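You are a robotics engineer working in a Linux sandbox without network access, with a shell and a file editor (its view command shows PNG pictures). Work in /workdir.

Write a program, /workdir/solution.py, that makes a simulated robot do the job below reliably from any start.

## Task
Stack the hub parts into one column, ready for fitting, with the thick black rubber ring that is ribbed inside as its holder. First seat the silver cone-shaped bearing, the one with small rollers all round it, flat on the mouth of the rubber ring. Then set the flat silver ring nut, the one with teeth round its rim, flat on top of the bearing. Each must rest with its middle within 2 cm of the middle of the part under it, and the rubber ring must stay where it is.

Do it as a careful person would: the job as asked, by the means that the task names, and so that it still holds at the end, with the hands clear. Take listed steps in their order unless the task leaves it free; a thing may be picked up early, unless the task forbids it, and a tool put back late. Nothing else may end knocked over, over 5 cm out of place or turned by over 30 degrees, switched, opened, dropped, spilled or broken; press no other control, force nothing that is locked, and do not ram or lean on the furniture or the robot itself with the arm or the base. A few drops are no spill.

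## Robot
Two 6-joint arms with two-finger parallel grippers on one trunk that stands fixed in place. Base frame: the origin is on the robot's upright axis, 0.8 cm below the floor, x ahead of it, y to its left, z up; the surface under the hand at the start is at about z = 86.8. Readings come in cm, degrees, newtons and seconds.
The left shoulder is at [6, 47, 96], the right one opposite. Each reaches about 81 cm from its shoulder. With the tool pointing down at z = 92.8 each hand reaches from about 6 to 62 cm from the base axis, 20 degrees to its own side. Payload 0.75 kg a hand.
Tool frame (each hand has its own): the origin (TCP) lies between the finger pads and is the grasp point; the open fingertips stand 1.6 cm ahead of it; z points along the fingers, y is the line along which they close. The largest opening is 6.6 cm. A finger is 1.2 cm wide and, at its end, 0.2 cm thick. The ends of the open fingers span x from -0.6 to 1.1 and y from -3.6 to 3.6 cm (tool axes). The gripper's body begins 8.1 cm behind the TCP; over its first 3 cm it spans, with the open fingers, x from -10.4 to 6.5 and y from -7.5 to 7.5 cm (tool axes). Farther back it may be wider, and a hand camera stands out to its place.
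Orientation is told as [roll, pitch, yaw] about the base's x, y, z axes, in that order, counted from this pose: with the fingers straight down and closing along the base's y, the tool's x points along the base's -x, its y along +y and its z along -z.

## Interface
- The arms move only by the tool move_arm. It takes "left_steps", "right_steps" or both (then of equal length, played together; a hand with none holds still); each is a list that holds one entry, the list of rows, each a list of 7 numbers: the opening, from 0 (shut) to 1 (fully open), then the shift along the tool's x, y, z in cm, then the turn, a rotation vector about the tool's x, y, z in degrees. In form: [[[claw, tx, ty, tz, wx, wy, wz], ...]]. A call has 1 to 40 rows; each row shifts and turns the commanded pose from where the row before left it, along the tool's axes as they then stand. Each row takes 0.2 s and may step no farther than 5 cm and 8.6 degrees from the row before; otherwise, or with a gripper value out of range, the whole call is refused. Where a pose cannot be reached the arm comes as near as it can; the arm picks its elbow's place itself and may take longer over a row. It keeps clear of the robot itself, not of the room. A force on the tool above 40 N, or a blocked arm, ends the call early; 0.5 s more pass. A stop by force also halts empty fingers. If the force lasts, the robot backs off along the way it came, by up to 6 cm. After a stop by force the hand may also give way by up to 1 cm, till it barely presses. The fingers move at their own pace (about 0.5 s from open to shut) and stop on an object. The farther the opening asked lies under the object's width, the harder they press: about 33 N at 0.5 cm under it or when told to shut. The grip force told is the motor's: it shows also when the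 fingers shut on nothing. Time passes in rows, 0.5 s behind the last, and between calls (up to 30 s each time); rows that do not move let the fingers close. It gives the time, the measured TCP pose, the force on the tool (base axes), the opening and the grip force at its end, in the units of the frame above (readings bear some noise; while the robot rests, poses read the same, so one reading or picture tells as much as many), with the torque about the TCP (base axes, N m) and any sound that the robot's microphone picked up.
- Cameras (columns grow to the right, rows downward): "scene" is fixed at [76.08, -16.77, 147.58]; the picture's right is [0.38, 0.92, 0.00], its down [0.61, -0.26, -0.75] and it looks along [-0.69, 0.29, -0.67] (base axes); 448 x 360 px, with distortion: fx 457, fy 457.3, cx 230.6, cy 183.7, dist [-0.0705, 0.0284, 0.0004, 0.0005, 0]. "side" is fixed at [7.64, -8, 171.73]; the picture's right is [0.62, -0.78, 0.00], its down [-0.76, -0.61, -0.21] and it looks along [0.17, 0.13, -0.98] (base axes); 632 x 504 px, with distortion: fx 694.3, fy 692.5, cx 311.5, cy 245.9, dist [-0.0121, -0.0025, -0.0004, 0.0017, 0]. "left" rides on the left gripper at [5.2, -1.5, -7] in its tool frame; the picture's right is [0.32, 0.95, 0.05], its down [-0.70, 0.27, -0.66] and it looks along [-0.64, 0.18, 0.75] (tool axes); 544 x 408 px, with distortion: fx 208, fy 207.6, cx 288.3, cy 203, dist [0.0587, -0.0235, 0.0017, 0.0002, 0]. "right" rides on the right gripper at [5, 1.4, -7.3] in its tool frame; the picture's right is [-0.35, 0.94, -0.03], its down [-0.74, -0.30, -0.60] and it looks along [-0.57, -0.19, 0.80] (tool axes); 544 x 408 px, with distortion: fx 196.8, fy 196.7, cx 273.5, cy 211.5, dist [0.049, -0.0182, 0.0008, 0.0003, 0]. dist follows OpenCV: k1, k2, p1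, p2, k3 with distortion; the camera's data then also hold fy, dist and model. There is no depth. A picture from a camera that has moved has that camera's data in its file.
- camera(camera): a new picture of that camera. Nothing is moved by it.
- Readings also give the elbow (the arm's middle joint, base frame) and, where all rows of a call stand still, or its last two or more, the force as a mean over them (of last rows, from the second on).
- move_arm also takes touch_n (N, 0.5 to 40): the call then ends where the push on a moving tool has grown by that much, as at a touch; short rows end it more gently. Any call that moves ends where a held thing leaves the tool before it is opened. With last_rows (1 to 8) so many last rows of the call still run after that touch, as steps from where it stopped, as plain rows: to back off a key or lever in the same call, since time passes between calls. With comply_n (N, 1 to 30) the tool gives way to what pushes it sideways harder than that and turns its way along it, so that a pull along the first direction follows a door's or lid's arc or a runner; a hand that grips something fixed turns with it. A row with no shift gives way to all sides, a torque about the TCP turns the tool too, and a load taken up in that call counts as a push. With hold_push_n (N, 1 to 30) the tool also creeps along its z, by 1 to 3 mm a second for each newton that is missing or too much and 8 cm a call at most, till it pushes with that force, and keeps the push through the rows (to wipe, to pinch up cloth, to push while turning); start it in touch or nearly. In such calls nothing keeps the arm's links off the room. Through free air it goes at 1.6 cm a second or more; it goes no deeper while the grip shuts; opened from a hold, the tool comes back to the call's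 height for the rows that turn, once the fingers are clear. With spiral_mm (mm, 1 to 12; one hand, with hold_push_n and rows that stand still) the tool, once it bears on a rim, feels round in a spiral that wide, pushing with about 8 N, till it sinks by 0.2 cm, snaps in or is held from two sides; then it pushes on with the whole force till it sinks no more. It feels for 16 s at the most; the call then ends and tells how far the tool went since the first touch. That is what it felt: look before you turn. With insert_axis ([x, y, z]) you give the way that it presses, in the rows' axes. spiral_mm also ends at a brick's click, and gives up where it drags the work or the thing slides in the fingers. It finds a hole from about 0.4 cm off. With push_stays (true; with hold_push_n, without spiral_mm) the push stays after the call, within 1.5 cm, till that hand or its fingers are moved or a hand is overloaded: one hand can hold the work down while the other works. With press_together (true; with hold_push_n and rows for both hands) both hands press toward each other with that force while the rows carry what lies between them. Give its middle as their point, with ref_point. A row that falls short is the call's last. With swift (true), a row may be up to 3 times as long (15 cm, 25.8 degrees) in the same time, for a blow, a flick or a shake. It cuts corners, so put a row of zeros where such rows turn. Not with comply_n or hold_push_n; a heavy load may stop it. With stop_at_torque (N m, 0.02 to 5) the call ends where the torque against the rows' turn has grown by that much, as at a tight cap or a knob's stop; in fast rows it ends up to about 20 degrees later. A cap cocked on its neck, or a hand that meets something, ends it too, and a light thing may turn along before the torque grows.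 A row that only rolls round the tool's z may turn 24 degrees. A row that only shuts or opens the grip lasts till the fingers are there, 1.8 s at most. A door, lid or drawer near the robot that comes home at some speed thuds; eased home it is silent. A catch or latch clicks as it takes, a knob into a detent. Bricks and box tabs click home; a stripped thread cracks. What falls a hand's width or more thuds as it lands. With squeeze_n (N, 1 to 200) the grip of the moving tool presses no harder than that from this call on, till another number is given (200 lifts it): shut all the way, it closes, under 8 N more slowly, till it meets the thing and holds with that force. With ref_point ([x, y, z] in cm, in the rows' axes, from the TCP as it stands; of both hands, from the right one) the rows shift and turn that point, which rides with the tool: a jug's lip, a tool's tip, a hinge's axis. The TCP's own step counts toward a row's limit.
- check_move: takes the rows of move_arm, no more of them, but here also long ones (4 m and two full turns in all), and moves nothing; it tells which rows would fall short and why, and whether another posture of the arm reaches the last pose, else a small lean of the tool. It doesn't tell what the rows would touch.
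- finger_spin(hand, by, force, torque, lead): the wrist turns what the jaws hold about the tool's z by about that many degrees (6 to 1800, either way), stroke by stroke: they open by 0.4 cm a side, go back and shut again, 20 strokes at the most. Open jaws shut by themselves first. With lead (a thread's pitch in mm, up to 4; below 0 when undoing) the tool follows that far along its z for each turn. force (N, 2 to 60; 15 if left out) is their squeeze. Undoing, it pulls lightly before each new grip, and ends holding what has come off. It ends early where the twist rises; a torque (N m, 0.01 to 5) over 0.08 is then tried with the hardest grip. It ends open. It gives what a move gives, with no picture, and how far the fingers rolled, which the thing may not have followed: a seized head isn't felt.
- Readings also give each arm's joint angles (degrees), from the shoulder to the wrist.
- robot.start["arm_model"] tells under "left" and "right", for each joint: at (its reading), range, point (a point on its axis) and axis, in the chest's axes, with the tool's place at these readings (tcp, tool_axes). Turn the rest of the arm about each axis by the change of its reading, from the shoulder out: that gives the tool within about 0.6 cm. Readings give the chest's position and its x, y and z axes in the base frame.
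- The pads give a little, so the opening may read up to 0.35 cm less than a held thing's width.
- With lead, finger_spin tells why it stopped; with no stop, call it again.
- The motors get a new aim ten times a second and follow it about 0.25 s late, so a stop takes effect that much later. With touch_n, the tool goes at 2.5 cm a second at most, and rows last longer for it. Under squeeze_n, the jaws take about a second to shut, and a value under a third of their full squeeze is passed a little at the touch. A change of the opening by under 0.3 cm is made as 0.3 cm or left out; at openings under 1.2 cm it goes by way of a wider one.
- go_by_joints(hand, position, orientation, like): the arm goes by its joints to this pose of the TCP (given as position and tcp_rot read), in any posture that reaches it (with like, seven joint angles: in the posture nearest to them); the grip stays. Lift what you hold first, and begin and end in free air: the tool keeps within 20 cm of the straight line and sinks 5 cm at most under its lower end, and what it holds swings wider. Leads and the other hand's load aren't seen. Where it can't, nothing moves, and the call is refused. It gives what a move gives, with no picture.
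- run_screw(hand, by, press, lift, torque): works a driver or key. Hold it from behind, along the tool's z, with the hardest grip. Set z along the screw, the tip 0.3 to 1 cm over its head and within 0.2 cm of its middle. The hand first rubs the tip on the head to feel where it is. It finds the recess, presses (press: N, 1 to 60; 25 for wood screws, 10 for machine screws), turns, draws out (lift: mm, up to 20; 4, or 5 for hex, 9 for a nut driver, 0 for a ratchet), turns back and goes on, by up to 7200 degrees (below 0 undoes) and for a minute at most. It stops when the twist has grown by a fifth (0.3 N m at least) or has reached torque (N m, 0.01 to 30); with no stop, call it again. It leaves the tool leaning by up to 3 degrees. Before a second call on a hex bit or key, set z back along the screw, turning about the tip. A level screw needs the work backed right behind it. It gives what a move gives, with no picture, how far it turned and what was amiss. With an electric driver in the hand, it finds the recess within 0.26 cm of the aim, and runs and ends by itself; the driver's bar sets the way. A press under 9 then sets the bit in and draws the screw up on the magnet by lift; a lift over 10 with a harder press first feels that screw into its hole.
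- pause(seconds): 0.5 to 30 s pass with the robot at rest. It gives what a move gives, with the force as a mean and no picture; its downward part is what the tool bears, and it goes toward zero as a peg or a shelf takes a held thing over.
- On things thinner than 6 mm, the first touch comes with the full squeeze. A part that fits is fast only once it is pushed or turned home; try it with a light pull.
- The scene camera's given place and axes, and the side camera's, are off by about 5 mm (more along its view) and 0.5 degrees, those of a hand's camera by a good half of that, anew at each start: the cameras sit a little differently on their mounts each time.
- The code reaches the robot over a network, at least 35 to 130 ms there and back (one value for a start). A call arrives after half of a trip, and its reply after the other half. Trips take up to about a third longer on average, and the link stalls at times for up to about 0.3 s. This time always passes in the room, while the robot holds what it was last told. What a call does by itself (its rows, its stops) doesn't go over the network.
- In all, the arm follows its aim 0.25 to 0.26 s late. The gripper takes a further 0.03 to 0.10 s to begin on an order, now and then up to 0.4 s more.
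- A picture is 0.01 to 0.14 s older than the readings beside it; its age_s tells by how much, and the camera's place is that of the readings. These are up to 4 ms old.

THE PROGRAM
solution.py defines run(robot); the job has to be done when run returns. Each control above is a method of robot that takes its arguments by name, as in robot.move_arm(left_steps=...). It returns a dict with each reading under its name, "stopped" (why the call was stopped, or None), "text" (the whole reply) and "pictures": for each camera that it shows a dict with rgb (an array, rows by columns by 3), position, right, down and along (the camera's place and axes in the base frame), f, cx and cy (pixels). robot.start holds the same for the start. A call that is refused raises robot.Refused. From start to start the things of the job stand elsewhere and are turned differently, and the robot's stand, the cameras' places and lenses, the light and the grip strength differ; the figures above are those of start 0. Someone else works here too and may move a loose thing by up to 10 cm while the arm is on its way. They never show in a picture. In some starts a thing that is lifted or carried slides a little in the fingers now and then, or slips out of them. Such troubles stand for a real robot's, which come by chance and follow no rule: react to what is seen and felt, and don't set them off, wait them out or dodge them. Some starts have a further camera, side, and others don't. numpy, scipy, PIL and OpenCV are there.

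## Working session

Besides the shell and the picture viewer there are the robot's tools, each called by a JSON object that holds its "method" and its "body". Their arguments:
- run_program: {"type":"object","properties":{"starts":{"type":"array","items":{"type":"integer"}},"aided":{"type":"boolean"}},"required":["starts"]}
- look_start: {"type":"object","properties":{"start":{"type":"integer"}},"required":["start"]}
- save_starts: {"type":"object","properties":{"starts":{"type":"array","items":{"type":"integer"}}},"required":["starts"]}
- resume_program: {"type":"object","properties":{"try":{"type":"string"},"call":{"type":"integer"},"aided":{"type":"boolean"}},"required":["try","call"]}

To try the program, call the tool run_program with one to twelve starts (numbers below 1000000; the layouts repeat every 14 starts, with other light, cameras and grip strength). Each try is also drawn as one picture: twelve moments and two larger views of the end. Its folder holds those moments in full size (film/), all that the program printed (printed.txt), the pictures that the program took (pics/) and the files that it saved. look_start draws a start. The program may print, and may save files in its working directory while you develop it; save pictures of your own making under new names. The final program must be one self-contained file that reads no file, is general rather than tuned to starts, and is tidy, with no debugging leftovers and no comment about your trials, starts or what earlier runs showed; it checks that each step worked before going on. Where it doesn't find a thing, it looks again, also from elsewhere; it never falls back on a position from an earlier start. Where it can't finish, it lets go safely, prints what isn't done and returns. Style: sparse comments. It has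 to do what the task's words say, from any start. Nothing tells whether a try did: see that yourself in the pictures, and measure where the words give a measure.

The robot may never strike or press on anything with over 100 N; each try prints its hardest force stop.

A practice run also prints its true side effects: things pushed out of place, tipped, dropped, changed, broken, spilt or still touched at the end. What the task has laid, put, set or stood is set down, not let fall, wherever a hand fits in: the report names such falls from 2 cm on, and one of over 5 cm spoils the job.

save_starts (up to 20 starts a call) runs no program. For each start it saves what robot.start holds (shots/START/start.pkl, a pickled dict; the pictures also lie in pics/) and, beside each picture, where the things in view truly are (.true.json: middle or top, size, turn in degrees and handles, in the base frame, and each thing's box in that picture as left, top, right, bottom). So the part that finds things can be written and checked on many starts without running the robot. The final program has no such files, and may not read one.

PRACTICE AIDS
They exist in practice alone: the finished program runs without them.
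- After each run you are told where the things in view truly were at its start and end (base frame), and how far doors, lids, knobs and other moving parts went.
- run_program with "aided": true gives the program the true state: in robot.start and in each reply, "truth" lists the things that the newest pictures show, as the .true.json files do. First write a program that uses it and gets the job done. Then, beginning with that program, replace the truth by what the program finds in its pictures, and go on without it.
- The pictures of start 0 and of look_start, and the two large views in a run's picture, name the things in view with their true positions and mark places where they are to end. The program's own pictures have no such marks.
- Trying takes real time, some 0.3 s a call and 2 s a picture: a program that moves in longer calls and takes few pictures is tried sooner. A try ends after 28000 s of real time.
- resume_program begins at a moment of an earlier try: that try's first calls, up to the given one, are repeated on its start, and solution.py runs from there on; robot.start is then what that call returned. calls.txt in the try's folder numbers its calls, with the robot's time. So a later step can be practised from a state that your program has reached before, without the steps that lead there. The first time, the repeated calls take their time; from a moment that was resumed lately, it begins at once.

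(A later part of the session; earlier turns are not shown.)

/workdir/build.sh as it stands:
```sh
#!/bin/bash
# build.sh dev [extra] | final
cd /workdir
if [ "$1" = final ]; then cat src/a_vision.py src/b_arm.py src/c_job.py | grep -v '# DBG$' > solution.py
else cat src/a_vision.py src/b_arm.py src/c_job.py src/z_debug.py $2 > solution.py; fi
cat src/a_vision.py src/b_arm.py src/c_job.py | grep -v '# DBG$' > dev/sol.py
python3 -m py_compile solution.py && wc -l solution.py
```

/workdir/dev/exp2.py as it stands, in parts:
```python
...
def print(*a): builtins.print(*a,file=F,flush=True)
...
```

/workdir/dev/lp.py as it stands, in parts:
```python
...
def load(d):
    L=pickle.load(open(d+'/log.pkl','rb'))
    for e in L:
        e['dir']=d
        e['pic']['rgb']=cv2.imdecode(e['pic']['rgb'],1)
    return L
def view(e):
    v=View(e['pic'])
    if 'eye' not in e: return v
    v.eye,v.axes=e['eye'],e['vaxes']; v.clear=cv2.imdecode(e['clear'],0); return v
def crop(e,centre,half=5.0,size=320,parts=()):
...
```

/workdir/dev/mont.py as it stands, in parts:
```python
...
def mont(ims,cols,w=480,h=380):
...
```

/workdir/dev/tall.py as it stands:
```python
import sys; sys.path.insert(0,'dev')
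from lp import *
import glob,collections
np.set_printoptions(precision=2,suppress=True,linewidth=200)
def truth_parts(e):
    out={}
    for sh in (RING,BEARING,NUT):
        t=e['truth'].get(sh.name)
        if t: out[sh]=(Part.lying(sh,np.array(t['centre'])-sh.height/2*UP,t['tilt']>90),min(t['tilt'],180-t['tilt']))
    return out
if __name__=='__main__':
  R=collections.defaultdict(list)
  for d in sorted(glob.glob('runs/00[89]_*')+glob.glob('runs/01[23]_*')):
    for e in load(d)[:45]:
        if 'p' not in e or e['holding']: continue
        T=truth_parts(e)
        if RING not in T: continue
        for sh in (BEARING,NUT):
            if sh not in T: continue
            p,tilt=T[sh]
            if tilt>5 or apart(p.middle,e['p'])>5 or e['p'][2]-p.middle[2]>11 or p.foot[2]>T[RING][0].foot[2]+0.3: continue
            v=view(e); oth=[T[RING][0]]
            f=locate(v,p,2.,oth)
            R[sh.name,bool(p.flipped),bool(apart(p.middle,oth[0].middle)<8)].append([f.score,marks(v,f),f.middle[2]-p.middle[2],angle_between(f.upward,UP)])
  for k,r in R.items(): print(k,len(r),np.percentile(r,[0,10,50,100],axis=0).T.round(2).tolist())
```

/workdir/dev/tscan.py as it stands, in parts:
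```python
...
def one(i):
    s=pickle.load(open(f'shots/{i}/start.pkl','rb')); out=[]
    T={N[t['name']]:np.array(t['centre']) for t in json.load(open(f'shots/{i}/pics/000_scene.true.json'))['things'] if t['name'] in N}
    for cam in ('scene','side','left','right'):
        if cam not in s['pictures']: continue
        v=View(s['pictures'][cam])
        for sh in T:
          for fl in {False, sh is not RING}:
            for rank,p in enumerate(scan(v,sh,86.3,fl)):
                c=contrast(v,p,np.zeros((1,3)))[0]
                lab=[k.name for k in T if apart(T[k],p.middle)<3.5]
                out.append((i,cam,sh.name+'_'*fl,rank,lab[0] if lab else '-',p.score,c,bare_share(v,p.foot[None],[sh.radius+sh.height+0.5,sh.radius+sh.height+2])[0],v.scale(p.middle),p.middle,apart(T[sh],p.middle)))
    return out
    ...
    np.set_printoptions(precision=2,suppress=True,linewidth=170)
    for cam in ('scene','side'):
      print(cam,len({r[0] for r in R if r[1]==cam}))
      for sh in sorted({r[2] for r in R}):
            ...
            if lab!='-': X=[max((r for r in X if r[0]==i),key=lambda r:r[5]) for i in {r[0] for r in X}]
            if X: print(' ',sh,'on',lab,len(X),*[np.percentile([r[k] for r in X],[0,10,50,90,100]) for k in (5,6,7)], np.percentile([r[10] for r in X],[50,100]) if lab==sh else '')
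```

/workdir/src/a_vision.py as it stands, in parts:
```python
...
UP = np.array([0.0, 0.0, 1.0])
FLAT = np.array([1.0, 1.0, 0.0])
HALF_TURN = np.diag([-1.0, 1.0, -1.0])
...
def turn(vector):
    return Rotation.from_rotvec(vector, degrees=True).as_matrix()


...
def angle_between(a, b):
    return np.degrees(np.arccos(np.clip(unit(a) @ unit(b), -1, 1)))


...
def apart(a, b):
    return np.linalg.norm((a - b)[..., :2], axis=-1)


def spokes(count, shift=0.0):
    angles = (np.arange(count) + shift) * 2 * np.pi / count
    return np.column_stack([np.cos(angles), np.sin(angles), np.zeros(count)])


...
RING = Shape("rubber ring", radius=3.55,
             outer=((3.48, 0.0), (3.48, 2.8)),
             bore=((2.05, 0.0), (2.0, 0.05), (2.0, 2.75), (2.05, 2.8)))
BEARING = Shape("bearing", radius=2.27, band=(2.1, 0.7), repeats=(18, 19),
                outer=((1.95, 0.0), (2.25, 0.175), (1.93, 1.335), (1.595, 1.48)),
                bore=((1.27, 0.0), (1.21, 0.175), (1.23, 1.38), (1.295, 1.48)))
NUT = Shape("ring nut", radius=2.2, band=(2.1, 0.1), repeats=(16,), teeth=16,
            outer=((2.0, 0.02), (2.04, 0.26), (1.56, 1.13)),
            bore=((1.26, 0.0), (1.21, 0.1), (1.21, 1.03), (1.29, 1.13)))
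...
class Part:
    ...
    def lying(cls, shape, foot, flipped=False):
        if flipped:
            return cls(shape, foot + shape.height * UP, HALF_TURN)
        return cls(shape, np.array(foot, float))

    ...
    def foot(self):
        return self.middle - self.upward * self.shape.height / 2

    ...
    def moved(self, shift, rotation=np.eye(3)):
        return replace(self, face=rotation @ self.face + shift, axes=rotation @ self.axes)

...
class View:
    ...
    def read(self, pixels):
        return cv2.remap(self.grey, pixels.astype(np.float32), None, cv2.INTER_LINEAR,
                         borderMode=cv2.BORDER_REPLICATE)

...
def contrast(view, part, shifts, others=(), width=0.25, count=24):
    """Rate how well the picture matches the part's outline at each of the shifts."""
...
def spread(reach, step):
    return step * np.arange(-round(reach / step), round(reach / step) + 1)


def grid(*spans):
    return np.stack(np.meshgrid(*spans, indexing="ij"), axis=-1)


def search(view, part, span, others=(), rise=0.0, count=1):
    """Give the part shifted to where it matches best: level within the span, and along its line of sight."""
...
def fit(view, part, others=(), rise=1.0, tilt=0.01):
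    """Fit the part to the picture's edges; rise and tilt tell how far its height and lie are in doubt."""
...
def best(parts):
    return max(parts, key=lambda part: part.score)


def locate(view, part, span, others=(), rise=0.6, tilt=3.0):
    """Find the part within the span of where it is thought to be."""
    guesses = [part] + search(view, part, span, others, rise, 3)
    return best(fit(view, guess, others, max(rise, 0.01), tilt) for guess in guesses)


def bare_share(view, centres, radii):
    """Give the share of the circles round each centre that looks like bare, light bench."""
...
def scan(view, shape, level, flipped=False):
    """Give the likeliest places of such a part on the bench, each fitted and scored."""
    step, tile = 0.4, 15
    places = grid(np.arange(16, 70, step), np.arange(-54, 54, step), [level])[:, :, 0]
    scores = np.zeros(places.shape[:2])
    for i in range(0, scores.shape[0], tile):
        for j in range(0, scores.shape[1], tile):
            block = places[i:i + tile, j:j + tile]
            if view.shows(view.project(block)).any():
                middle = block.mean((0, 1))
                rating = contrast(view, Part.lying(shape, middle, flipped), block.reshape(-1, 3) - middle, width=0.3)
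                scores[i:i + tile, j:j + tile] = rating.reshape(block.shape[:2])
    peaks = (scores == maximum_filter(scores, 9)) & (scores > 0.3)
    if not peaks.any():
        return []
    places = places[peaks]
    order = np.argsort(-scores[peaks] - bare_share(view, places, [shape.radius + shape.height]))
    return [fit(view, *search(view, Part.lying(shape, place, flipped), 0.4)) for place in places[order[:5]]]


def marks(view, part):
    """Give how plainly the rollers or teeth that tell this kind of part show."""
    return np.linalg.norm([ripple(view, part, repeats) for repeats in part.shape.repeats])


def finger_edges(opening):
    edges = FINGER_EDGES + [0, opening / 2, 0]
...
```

```bash
cd /workdir && python3 - <<'EOF'
import re
s=open('src/a_vision.py').read()
old=s[s.index('    places = places[peaks]\n'):s.index('def marks')]
new='''    places = places[peaks]
    bare = bare_share(view, places, shape.radius + shape.height + np.array([0.0, 1.5]))
    sightings = []
    for i in np.argsort(-scores[peaks] - bare)[:4]:
        part, = search(view, Part.lying(shape, places[i], flipped), 0.4)
        match = fit(view, part).score + contrast(view, part, np.zeros((1, 3)))[0]
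        sightings.append(replace(part, score=0.4 * match + 0.2 * bare[i]))
    return sightings


'''
s=s.replace(old,new).replace("each fitted and scored","each with its score")
open('src/a_vision.py','w').write(s)
s=open('dev/tscan.py').read()
s=s.replace("for cam in ('scene','side'):\n      print","for cam in ('scene','side','left','right'):\n      print").replace("for k in (5,6,7)","for k in (5,)").replace("<3.5]","<(3.5 if cam[0]=='s' else 6)]")
open('dev/tscan.py','w').write(s)
EOF
python3 dev/tscan.py; python3 - <<'EOF'
import pickle,numpy as np
np.set_printoptions(precision=2,suppress=True,linewidth=170)
R=pickle.load(open('/workdir/dev/scan.pkl','rb'))
for r in R:
    if r[4]=='-' and r[5]>0.57 and (r[1][0]=='s' or r[9][0]<58): print(r[:4],np.array(r[5:9]),r[9])
EOF
```

```text
118.59140515327454
scene 40
  bearing on rubber ring 11 [0.33 0.33 0.38 0.42 0.44] 
  bearing on bearing 40 [0.73 0.77 0.85 0.92 0.95] [0.77 2.55]
  bearing on ring nut 39 [0.54 0.59 0.66 0.74 0.83] 
  bearing on - 69 [0.29 0.33 0.41 0.47 0.51] 
  bearing_ on rubber ring 3 [0.31 0.32 0.37 0.38 0.39] 
  bearing_ on bearing 28 [0.36 0.44 0.57 0.63 0.68] 
  bearing_ on ring nut 26 [0.51 0.53 0.57 0.62 0.64] 
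  bearing_ on - 77 [0.21 0.26 0.32 0.41 0.58] 
  ring nut on rubber ring 8 [0.3  0.33 0.38 0.42 0.43] 
  ring nut on bearing 40 [0.64 0.72 0.8  0.84 0.89] 
  ring nut on ring nut 40 [0.66 0.73 0.79 0.86 0.95] [0.75 3.24]
  ring nut on - 71 [0.28 0.36 0.44 0.55 0.56] 
  ring nut_ on rubber ring 10 [0.31 0.33 0.39 0.46 0.51] 
  ring nut_ on bearing 40 [0.42 0.48 0.62 0.69 0.74] 
  ring nut_ on ring nut 38 [0.54 0.59 0.72 0.8  0.81] 
  ring nut_ on - 62 [0.28 0.34 0.41 0.48 0.57] 
  rubber ring on rubber ring 40 [0.76 0.82 0.87 0.92 0.94] [0.75 2.45]
  rubber ring on bearing 1 [0.35 0.35 0.35 0.35 0.35] 
  rubber ring on - 92 [0.18 0.27 0.33 0.4  0.43] 
side 40
  bearing on bearing 38 [0.54 0.78 0.87 0.92 0.95] [0.55 1.15]
  bearing on ring nut 38 [0.65 0.72 0.78 0.84 0.93] 
  bearing on - 84 [0.21 0.33 0.41 0.48 0.53] 
  bearing_ on bearing 17 [0.36 0.4  0.48 0.56 0.58] 
  bearing_ on ring nut 25 [0.24 0.46 0.53 0.58 0.6 ] 
  bearing_ on - 110 [0.17 0.24 0.31 0.38 0.44] 
  ring nut on rubber ring 1 [0.35 0.35 0.35 0.35 0.35] 
  ring nut on bearing 36 [0.42 0.59 0.74 0.81 0.84] 
  ring nut on ring nut 37 [0.67 0.72 0.81 0.89 0.97] [0.64 1.2 ]
  ring nut on - 86 [0.24 0.37 0.44 0.54 0.61] 
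  ring nut_ on rubber ring 2 [0.31 0.32 0.34 0.36 0.36] 
  ring nut_ on bearing 25 [0.45 0.51 0.62 0.69 0.71] 
  ring nut_ on ring nut 26 [0.48 0.56 0.69 0.75 0.78] 
  ring nut_ on - 106 [0.27 0.35 0.42 0.5  0.57] 
  rubber ring on rubber ring 40 [0.6  0.64 0.78 0.88 0.9 ] [0.6  1.08]
  rubber ring on bearing 2 [0.35 0.35 0.37 0.38 0.39] 
  rubber ring on ring nut 1 [0.3 0.3 0.3 0.3 0.3] 
  rubber ring on - 109 [0.22 0.27 0.37 0.46 0.57] 
left 40
  bearing on rubber ring 8 [0.27 0.29 0.32 0.38 0.39] 
  bearing on bearing 38 [0.71 0.76 0.84 0.9  0.93] [1.42 3.84]
  bearing on ring nut 8 [0.34 0.39 0.5  0.58 0.6 ] 
  bearing on - 97 [0.25 0.36 0.44 0.54 0.6 ] 
  bearing_ on rubber ring 4 [0.25 0.28 0.34 0.35 0.36] 
  bearing_ on bearing 26 [0.35 0.42 0.54 0.6  0.62] 
  bearing_ on ring nut 7 [0.37 0.44 0.51 0.56 0.56] 
  bearing_ on - 113 [0.24 0.37 0.43 0.48 0.55] 
  ring nut on rubber ring 1 [0.31 0.31 0.31 0.31 0.31] 
  ring nut on bearing 37 [0.48 0.65 0.74 0.83 0.86] 
  ring nut on ring nut 11 [0.52 0.56 0.59 0.73 0.76] [1.98 2.28]
  ring nut on - 109 [0.22 0.37 0.49 0.63 0.71] 
  ring nut_ on bearing 33 [0.37 0.44 0.65 0.75 0.78] 
  ring nut_ on ring nut 7 [0.44 0.51 0.57 0.63 0.66] 
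  ring nut_ on - 117 [0.2  0.4  0.51 0.6  0.65] 
  rubber ring on rubber ring 34 [0.47 0.54 0.75 0.87 0.89] [1.27 2.87]
  rubber ring on - 61 [0.14 0.26 0.33 0.38 0.44] 
right 40
  bearing on rubber ring 8 [0.29 0.3  0.33 0.35 0.36] 
  bearing on bearing 17 [0.41 0.53 0.79 0.9  0.91] [1.79 5.46]
  bearing on ring nut 38 [0.44 0.56 0.64 0.77 0.86] 
  bearing on - 95 [0.3  0.33 0.37 0.42 0.47] 
  bearing_ on rubber ring 1 [0.33 0.33 0.33 0.33 0.33] 
  bearing_ on bearing 12 [0.28 0.39 0.45 0.56 0.59] 
  bearing_ on ring nut 28 [0.46 0.49 0.52 0.58 0.62] 
  bearing_ on - 119 [0.17 0.32 0.37 0.42 0.48] 
  ring nut on bearing 17 [0.42 0.55 0.68 0.76 0.8 ] 
  ring nut on ring nut 38 [0.49 0.73 0.8  0.87 0.88] [1.34 4.09]
  ring nut on - 104 [0.28 0.33 0.39 0.49 0.52] 
  ring nut_ on bearing 12 [0.34 0.41 0.52 0.58 0.59] 
  ring nut_ on ring nut 38 [0.46 0.54 0.64 0.76 0.81] 
  ring nut_ on - 105 [0.32 0.36 0.45 0.52 0.59] 
  rubber ring on rubber ring 37 [0.42 0.48 0.66 0.83 0.87] [1.1  3.88]
  rubber ring on bearing 1 [0.28 0.28 0.28 0.28 0.28] 
  rubber ring on - 78 [0.23 0.27 0.31 0.38 0.48] 
(3, 'side', 'ring nut', 1) [0.58 0.58 0.81 6.56] [68.73 21.67 86.86]
(6, 'side', 'ring nut', 1) [0.58 0.65 0.88 7.22] [60.54 30.86 86.86]
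(13, 'side', 'ring nut', 0) [0.6  0.65 0.92 7.03] [63.54 24.2  86.86]
(17, 'side', 'ring nut_', 1) [0.57 0.55 1.   6.93] [57.47  2.94 86.86]
(18, 'left', 'ring nut_', 1) [0.62 0.56 0.93 5.93] [56.6   9.73 86.86]
(20, 'side', 'ring nut', 1) [0.61 0.67 0.86 5.28] [60.2  30.34 86.86]
(34, 'side', 'ring nut', 0) [0.6  0.69 0.88 7.19] [60.2  29.6  86.86]
(34, 'left', 'ring nut_', 2) [0.58 0.46 0.89 3.97] [57.92 24.87 86.86]
(35, 'scene', 'bearing_', 0) [0.58 0.53 1.   5.5 ] [ 48.73 -23.67  87.04]
(37, 'side', 'ring nut', 1) [0.58 0.65 0.92 7.05] [66.74 10.94 86.86]
```

```bash
cd /workdir && ./build.sh dev >/dev/null; cat > dev/x.py <<'EOF'
import sys; sys.path.insert(0,'dev')
from tall import *
ims=[]
for d in sorted(glob.glob('runs/00[89]_*')+glob.glob('runs/01[23]_*')):
    for e in load(d):
        if 'p' not in e or e['holding']: continue
        T=truth_parts(e)
        if RING not in T: continue
        for sh in (BEARING,NUT):
            if sh in T and T[sh][1]>12 and apart(T[sh][0].middle,T[RING][0].middle)<7 and apart(e['p'],T[RING][0].middle)<8:
                v=view(e); c=T[sh][0].middle-T[RING][0].foot
                az=np.degrees(np.arctan2(np.cross((v.eye-T[RING][0].foot)*FLAT,c*FLAT)[2],((v.eye-T[RING][0].foot)*FLAT)@c))
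                print(d[5:],e['n'],e['tags'][0],sh.name,'r %.1f h %.1f'%(np.hypot(*c[:2]),c[2]),e['truth'][sh.name]['tilt'],'az %d'%az,'eye h %.1f'%(v.eye[2]-T[RING][0].foot[2]), 'from b %.1f'%apart(T[sh][0].middle,T[BEARING][0].middle))
                ims.append((crop(e,T[RING][0].top,8),d[-7:]+' %d'%e['n']))
cv2.imwrite('dev/p.png',mont(ims[::3][:28],7,240,240))
EOF
python3 dev/x.py | awk 'NR%3==1'
```

```text
009_start10 131 _inspect ring nut r 4.3 h 2.1 65 az 37 eye h 16.5 from b 4.4
009_start10 137 _inspect ring nut r 4.3 h 2.1 65 az 45 eye h 18.0 from b 4.4
009_start9 145 _inspect ring nut r 4.4 h 2.2 64 az 99 eye h 16.1 from b 4.4
009_start9 153 photograph ring nut r 4.4 h 2.2 64 az 95 eye h 15.1 from b 4.4
012_start0 41 hover bearing r 5.1 h 2.2 50 az -39 eye h 19.0 from b 0.0
012_start0 89 hover bearing r 4.6 h 2.3 58 az -25 eye h 19.3 from b 0.0
012_start0 133 hover bearing r 4.5 h 2.3 61 az 19 eye h 18.4 from b 0.0
012_start0 144 hover bearing r 4.5 h 2.3 61 az 69 eye h 19.1 from b 0.0
012_start0 191 hover bearing r 4.6 h 2.3 61 az -92 eye h 18.5 from b 0.0
012_start12 38 hover bearing r 4.7 h 2.3 56 az -144 eye h 18.8 from b 0.0
012_start12 83 hover bearing r 4.5 h 2.4 61 az -29 eye h 19.3 from b 0.0
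012_start12 94 hover bearing r 4.5 h 2.4 61 az 28 eye h 19.3 from b 0.0
012_start12 190 hover ring nut r 4.3 h 2.3 68 az 178 eye h 18.9 from b 21.9
012_start20 79 hover ring nut r 4.4 h 2.2 62 az 157 eye h 20.0 from b 5.5
012_start3 32 hover bearing r 4.6 h 2.3 59 az -57 eye h 18.7 from b 0.0
012_start3 43 hover bearing r 4.6 h 2.3 59 az -3 eye h 19.3 from b 0.0
012_start3 91 hover bearing r 4.6 h 2.2 58 az -48 eye h 18.7 from b 0.0
012_start3 139 hover bearing r 4.5 h 2.3 62 az -102 eye h 18.9 from b 0.0
012_start3 183 hover bearing r 4.6 h 2.2 58 az -14 eye h 18.8 from b 0.0
012_start3 194 hover bearing r 4.6 h 2.2 58 az 38 eye h 19.4 from b 0.0
012_start3 245 hover ring nut r 4.4 h 2.1 62 az 57 eye h 18.7 from b 9.7
012_start4 94 hover ring nut r 4.4 h 2.2 65 az -7 eye h 19.2 from b 17.2
012_start4 138 hover ring nut r 4.3 h 2.2 63 az 21 eye h 19.0 from b 16.9
012_start4 149 hover ring nut r 4.3 h 2.2 63 az 75 eye h 19.5 from b 16.9
012_start4 202 hover ring nut r 4.4 h 2.2 63 az -46 eye h 19.0 from b 13.4
```

View /workdir/dev/p.png

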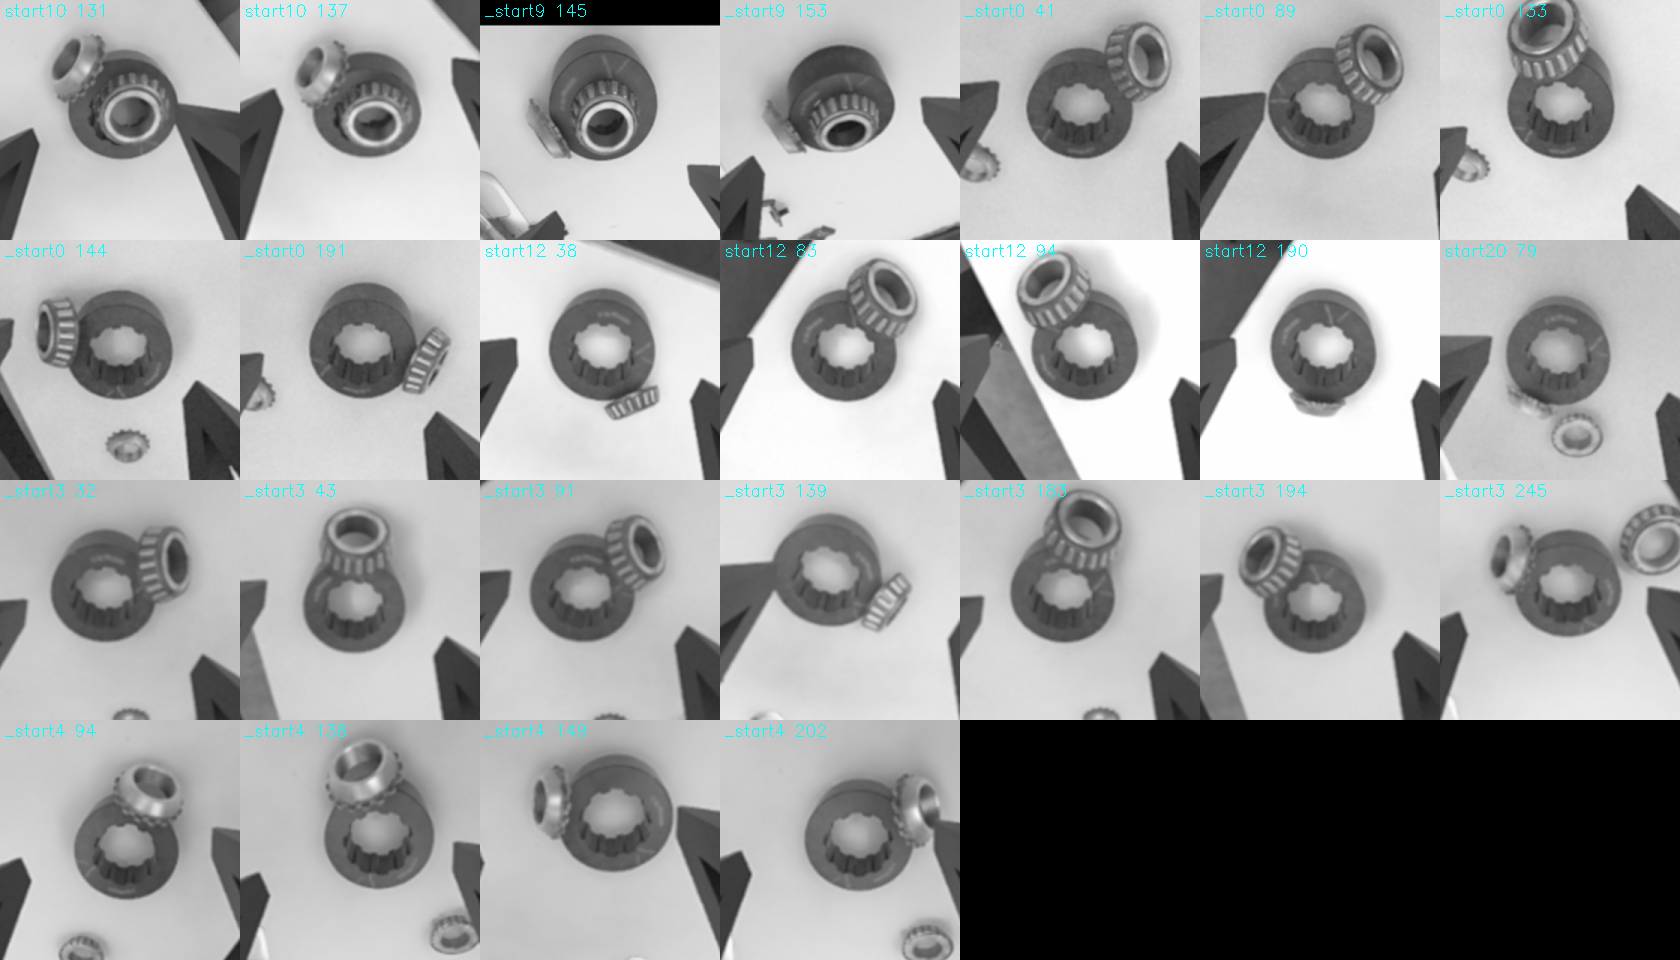

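```bash
cd /workdir && cat > dev/tlean.py <<'EOF'
import sys,time; sys.path.insert(0,'dev')
from tall import *
def leaning(view, shape, centre, radius, slope, others):
    guesses = []
    shifts = grid(*[spread(0.4, 0.2)] * 2, [0.0]).reshape(-1, 3)
    for way in spokes(36):
        for side in (np.eye(3), HALF_TURN):
            axes = turn(slope * np.cross(UP, way)) @ side
            guess = Part(shape, centre + radius * way - axes[:, 2] * shape.height / 2, axes)
            rating = contrast(view, guess, shifts, others)
            guesses.append(replace(guess.moved(shifts[np.argmax(rating)]), score=rating.max()))
    guesses.sort(key=lambda guess: -guess.score)
    return best(fit(view, guess, others, 0.3, 10.0) for guess in guesses[:4]), guesses[0].score
P=[];Ng=[]
for d in sorted(glob.glob('runs/00[89]_*')+glob.glob('runs/01[23]_*')):
    for e in load(d):
        if 'p' not in e or e['holding'] or e['tags'][0] not in('hover','_inspect'): continue
        T=truth_parts(e)
        if RING not in T or apart(e['p'],T[RING][0].middle)>6: continue
        v=view(e); ring=locate(v,T[RING][0],2.4,tilt=0.01)
        lean=[sh for sh in (BEARING,NUT) if sh in T and T[sh][1]>12 and apart(T[sh][0].middle,T[RING][0].middle)<7]
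        oth=[ring]
        if BEARING in T and apart(T[BEARING][0].middle,T[RING][0].middle)<2: oth.append(T[BEARING][0].moved(ring.face-T[RING][0].face))
        for sh in lean or ([NUT] if len(oth)>1 else [BEARING,NUT]):
            if not lean and NUT in T and apart(T[NUT][0].middle,T[RING][0].middle)<3: continue
            f,c=leaning(v,sh,ring.foot+2.25*UP,4.5,60,oth)
            c2=contrast(v,f,np.zeros((1,3)),oth)[0]
            if lean:
                q=T[sh][0].middle-T[RING][0].foot
                az=np.degrees(np.arctan2(np.cross((v.eye-ring.foot)*FLAT,q*FLAT)[2],((v.eye-ring.foot)*FLAT)@q))
                P.append([abs(az),sh is NUT,f.score,c,c2,apart(f.middle-ring.foot,q),angle_between(f.upward,UP),ring.score])
            else: Ng.append([f.score,c,c2,angle_between(f.upward,UP)])
P=np.array(P); print(P[np.argsort(P[:,0])][::2]); print(P.min(0),P.max(0)); print(np.percentile(Ng,[50,90,97,100],axis=0),len(Ng))
EOF
time python3 dev/tlean.py
```

```text
[[  0.3    0.     0.79   0.65   0.7    0.18  57.93   0.83]
 [  6.28   0.     0.73   0.62   0.67   0.14  60.64   0.83]
 [  8.4    1.     0.75   0.74   0.68   0.15  62.08   0.85]
 [ 11.26   1.     0.69   0.71   0.73   0.14  65.61   0.85]
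 [ 12.91   0.     0.78   0.66   0.7    0.19  55.76   0.89]
 [ 16.44   1.     0.63   0.68   0.58   0.05  62.73   0.86]
 [ 19.84   0.     0.8    0.67   0.7    0.14  59.29   0.93]
 [ 24.46   0.     0.78   0.64   0.72   0.15  56.33   0.91]
 [ 26.42   0.     0.83   0.75   0.79   0.4   59.55   0.88]
 [ 28.2    0.     0.88   0.64   0.8    0.24  55.22   0.87]
 [ 31.05   0.     0.84   0.76   0.74   0.38  59.73   0.85]
 [ 36.13   1.     0.67   0.69   0.68   0.13  64.7    0.86]
 [ 37.7    0.     0.76   0.66   0.76   0.15  55.82   0.86]
 [ 38.85   0.     0.29   0.57  -0.08   8.91  67.64   0.89]
 [ 39.92   1.     0.71   0.69   0.65   0.33  68.54   0.88]
 [ 42.32   1.     0.77   0.66   0.64   0.29  68.14   0.88]
 [ 44.44   0.     0.75   0.73   0.76   0.14  61.76   0.81]
 [ 46.43   0.     0.73   0.73   0.79   0.15  61.02   0.88]
 [ 52.26   0.     0.71   0.68   0.79   0.17  58.73   0.87]
 [ 53.79   1.     0.82   0.72   0.72   0.46  64.62   0.92]
 [ 55.69   1.     0.74   0.6    0.67   0.29  64.11   0.85]
 [ 61.78   0.     0.71   0.75   0.78   0.22  57.75   0.83]
 [ 69.72   0.     0.89   0.76   0.84   0.09  59.53   0.86]
 [ 73.99   0.     0.83   0.72   0.83   0.13  57.08   0.86]
 [ 83.58   0.     0.87   0.61   0.83   0.23  49.8    0.93]
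 [ 86.07   0.     0.9    0.81   0.82   0.13  56.41   0.9 ]
 [ 88.72   0.     0.87   0.71   0.78   0.31  56.36   0.87]
 [ 92.41   0.     0.93   0.75   0.78   0.28  60.87   0.93]
 [ 93.76   1.     0.83   0.57   0.7    0.11  64.82   0.86]
 [ 94.55   0.     0.85   0.65   0.76   0.27  62.5    0.88]
 [ 96.84   1.     0.84   0.7    0.63   0.71  62.67   0.9 ]
 [102.28   0.     0.95   0.67   0.78   0.18  58.93   0.9 ]
 [119.22   1.     0.76   0.71   0.65   0.26  64.78   0.92]
 [141.89   1.     0.55   0.43   0.3    3.23  64.72   0.91]
 [144.24   1.     0.5    0.41   0.32   5.58  78.1    0.98]
 [158.74   1.     0.36   0.47   0.06   1.99  84.41   0.96]]
[ 0.3   0.    0.28  0.41 -0.08  0.04 47.67  0.74] [177.73   1.     1.     0.81   0.89   8.91  84.41   0.98]
[[ 0.41  0.47  0.18 71.99]
 [ 0.5   0.58  0.27 81.21]
 [ 0.54  0.64  0.38 86.07]
 [ 0.61  0.75  0.54 88.77]] 108
real	0m44.977s
user	0m44.865s
sys	0m0.683s
```

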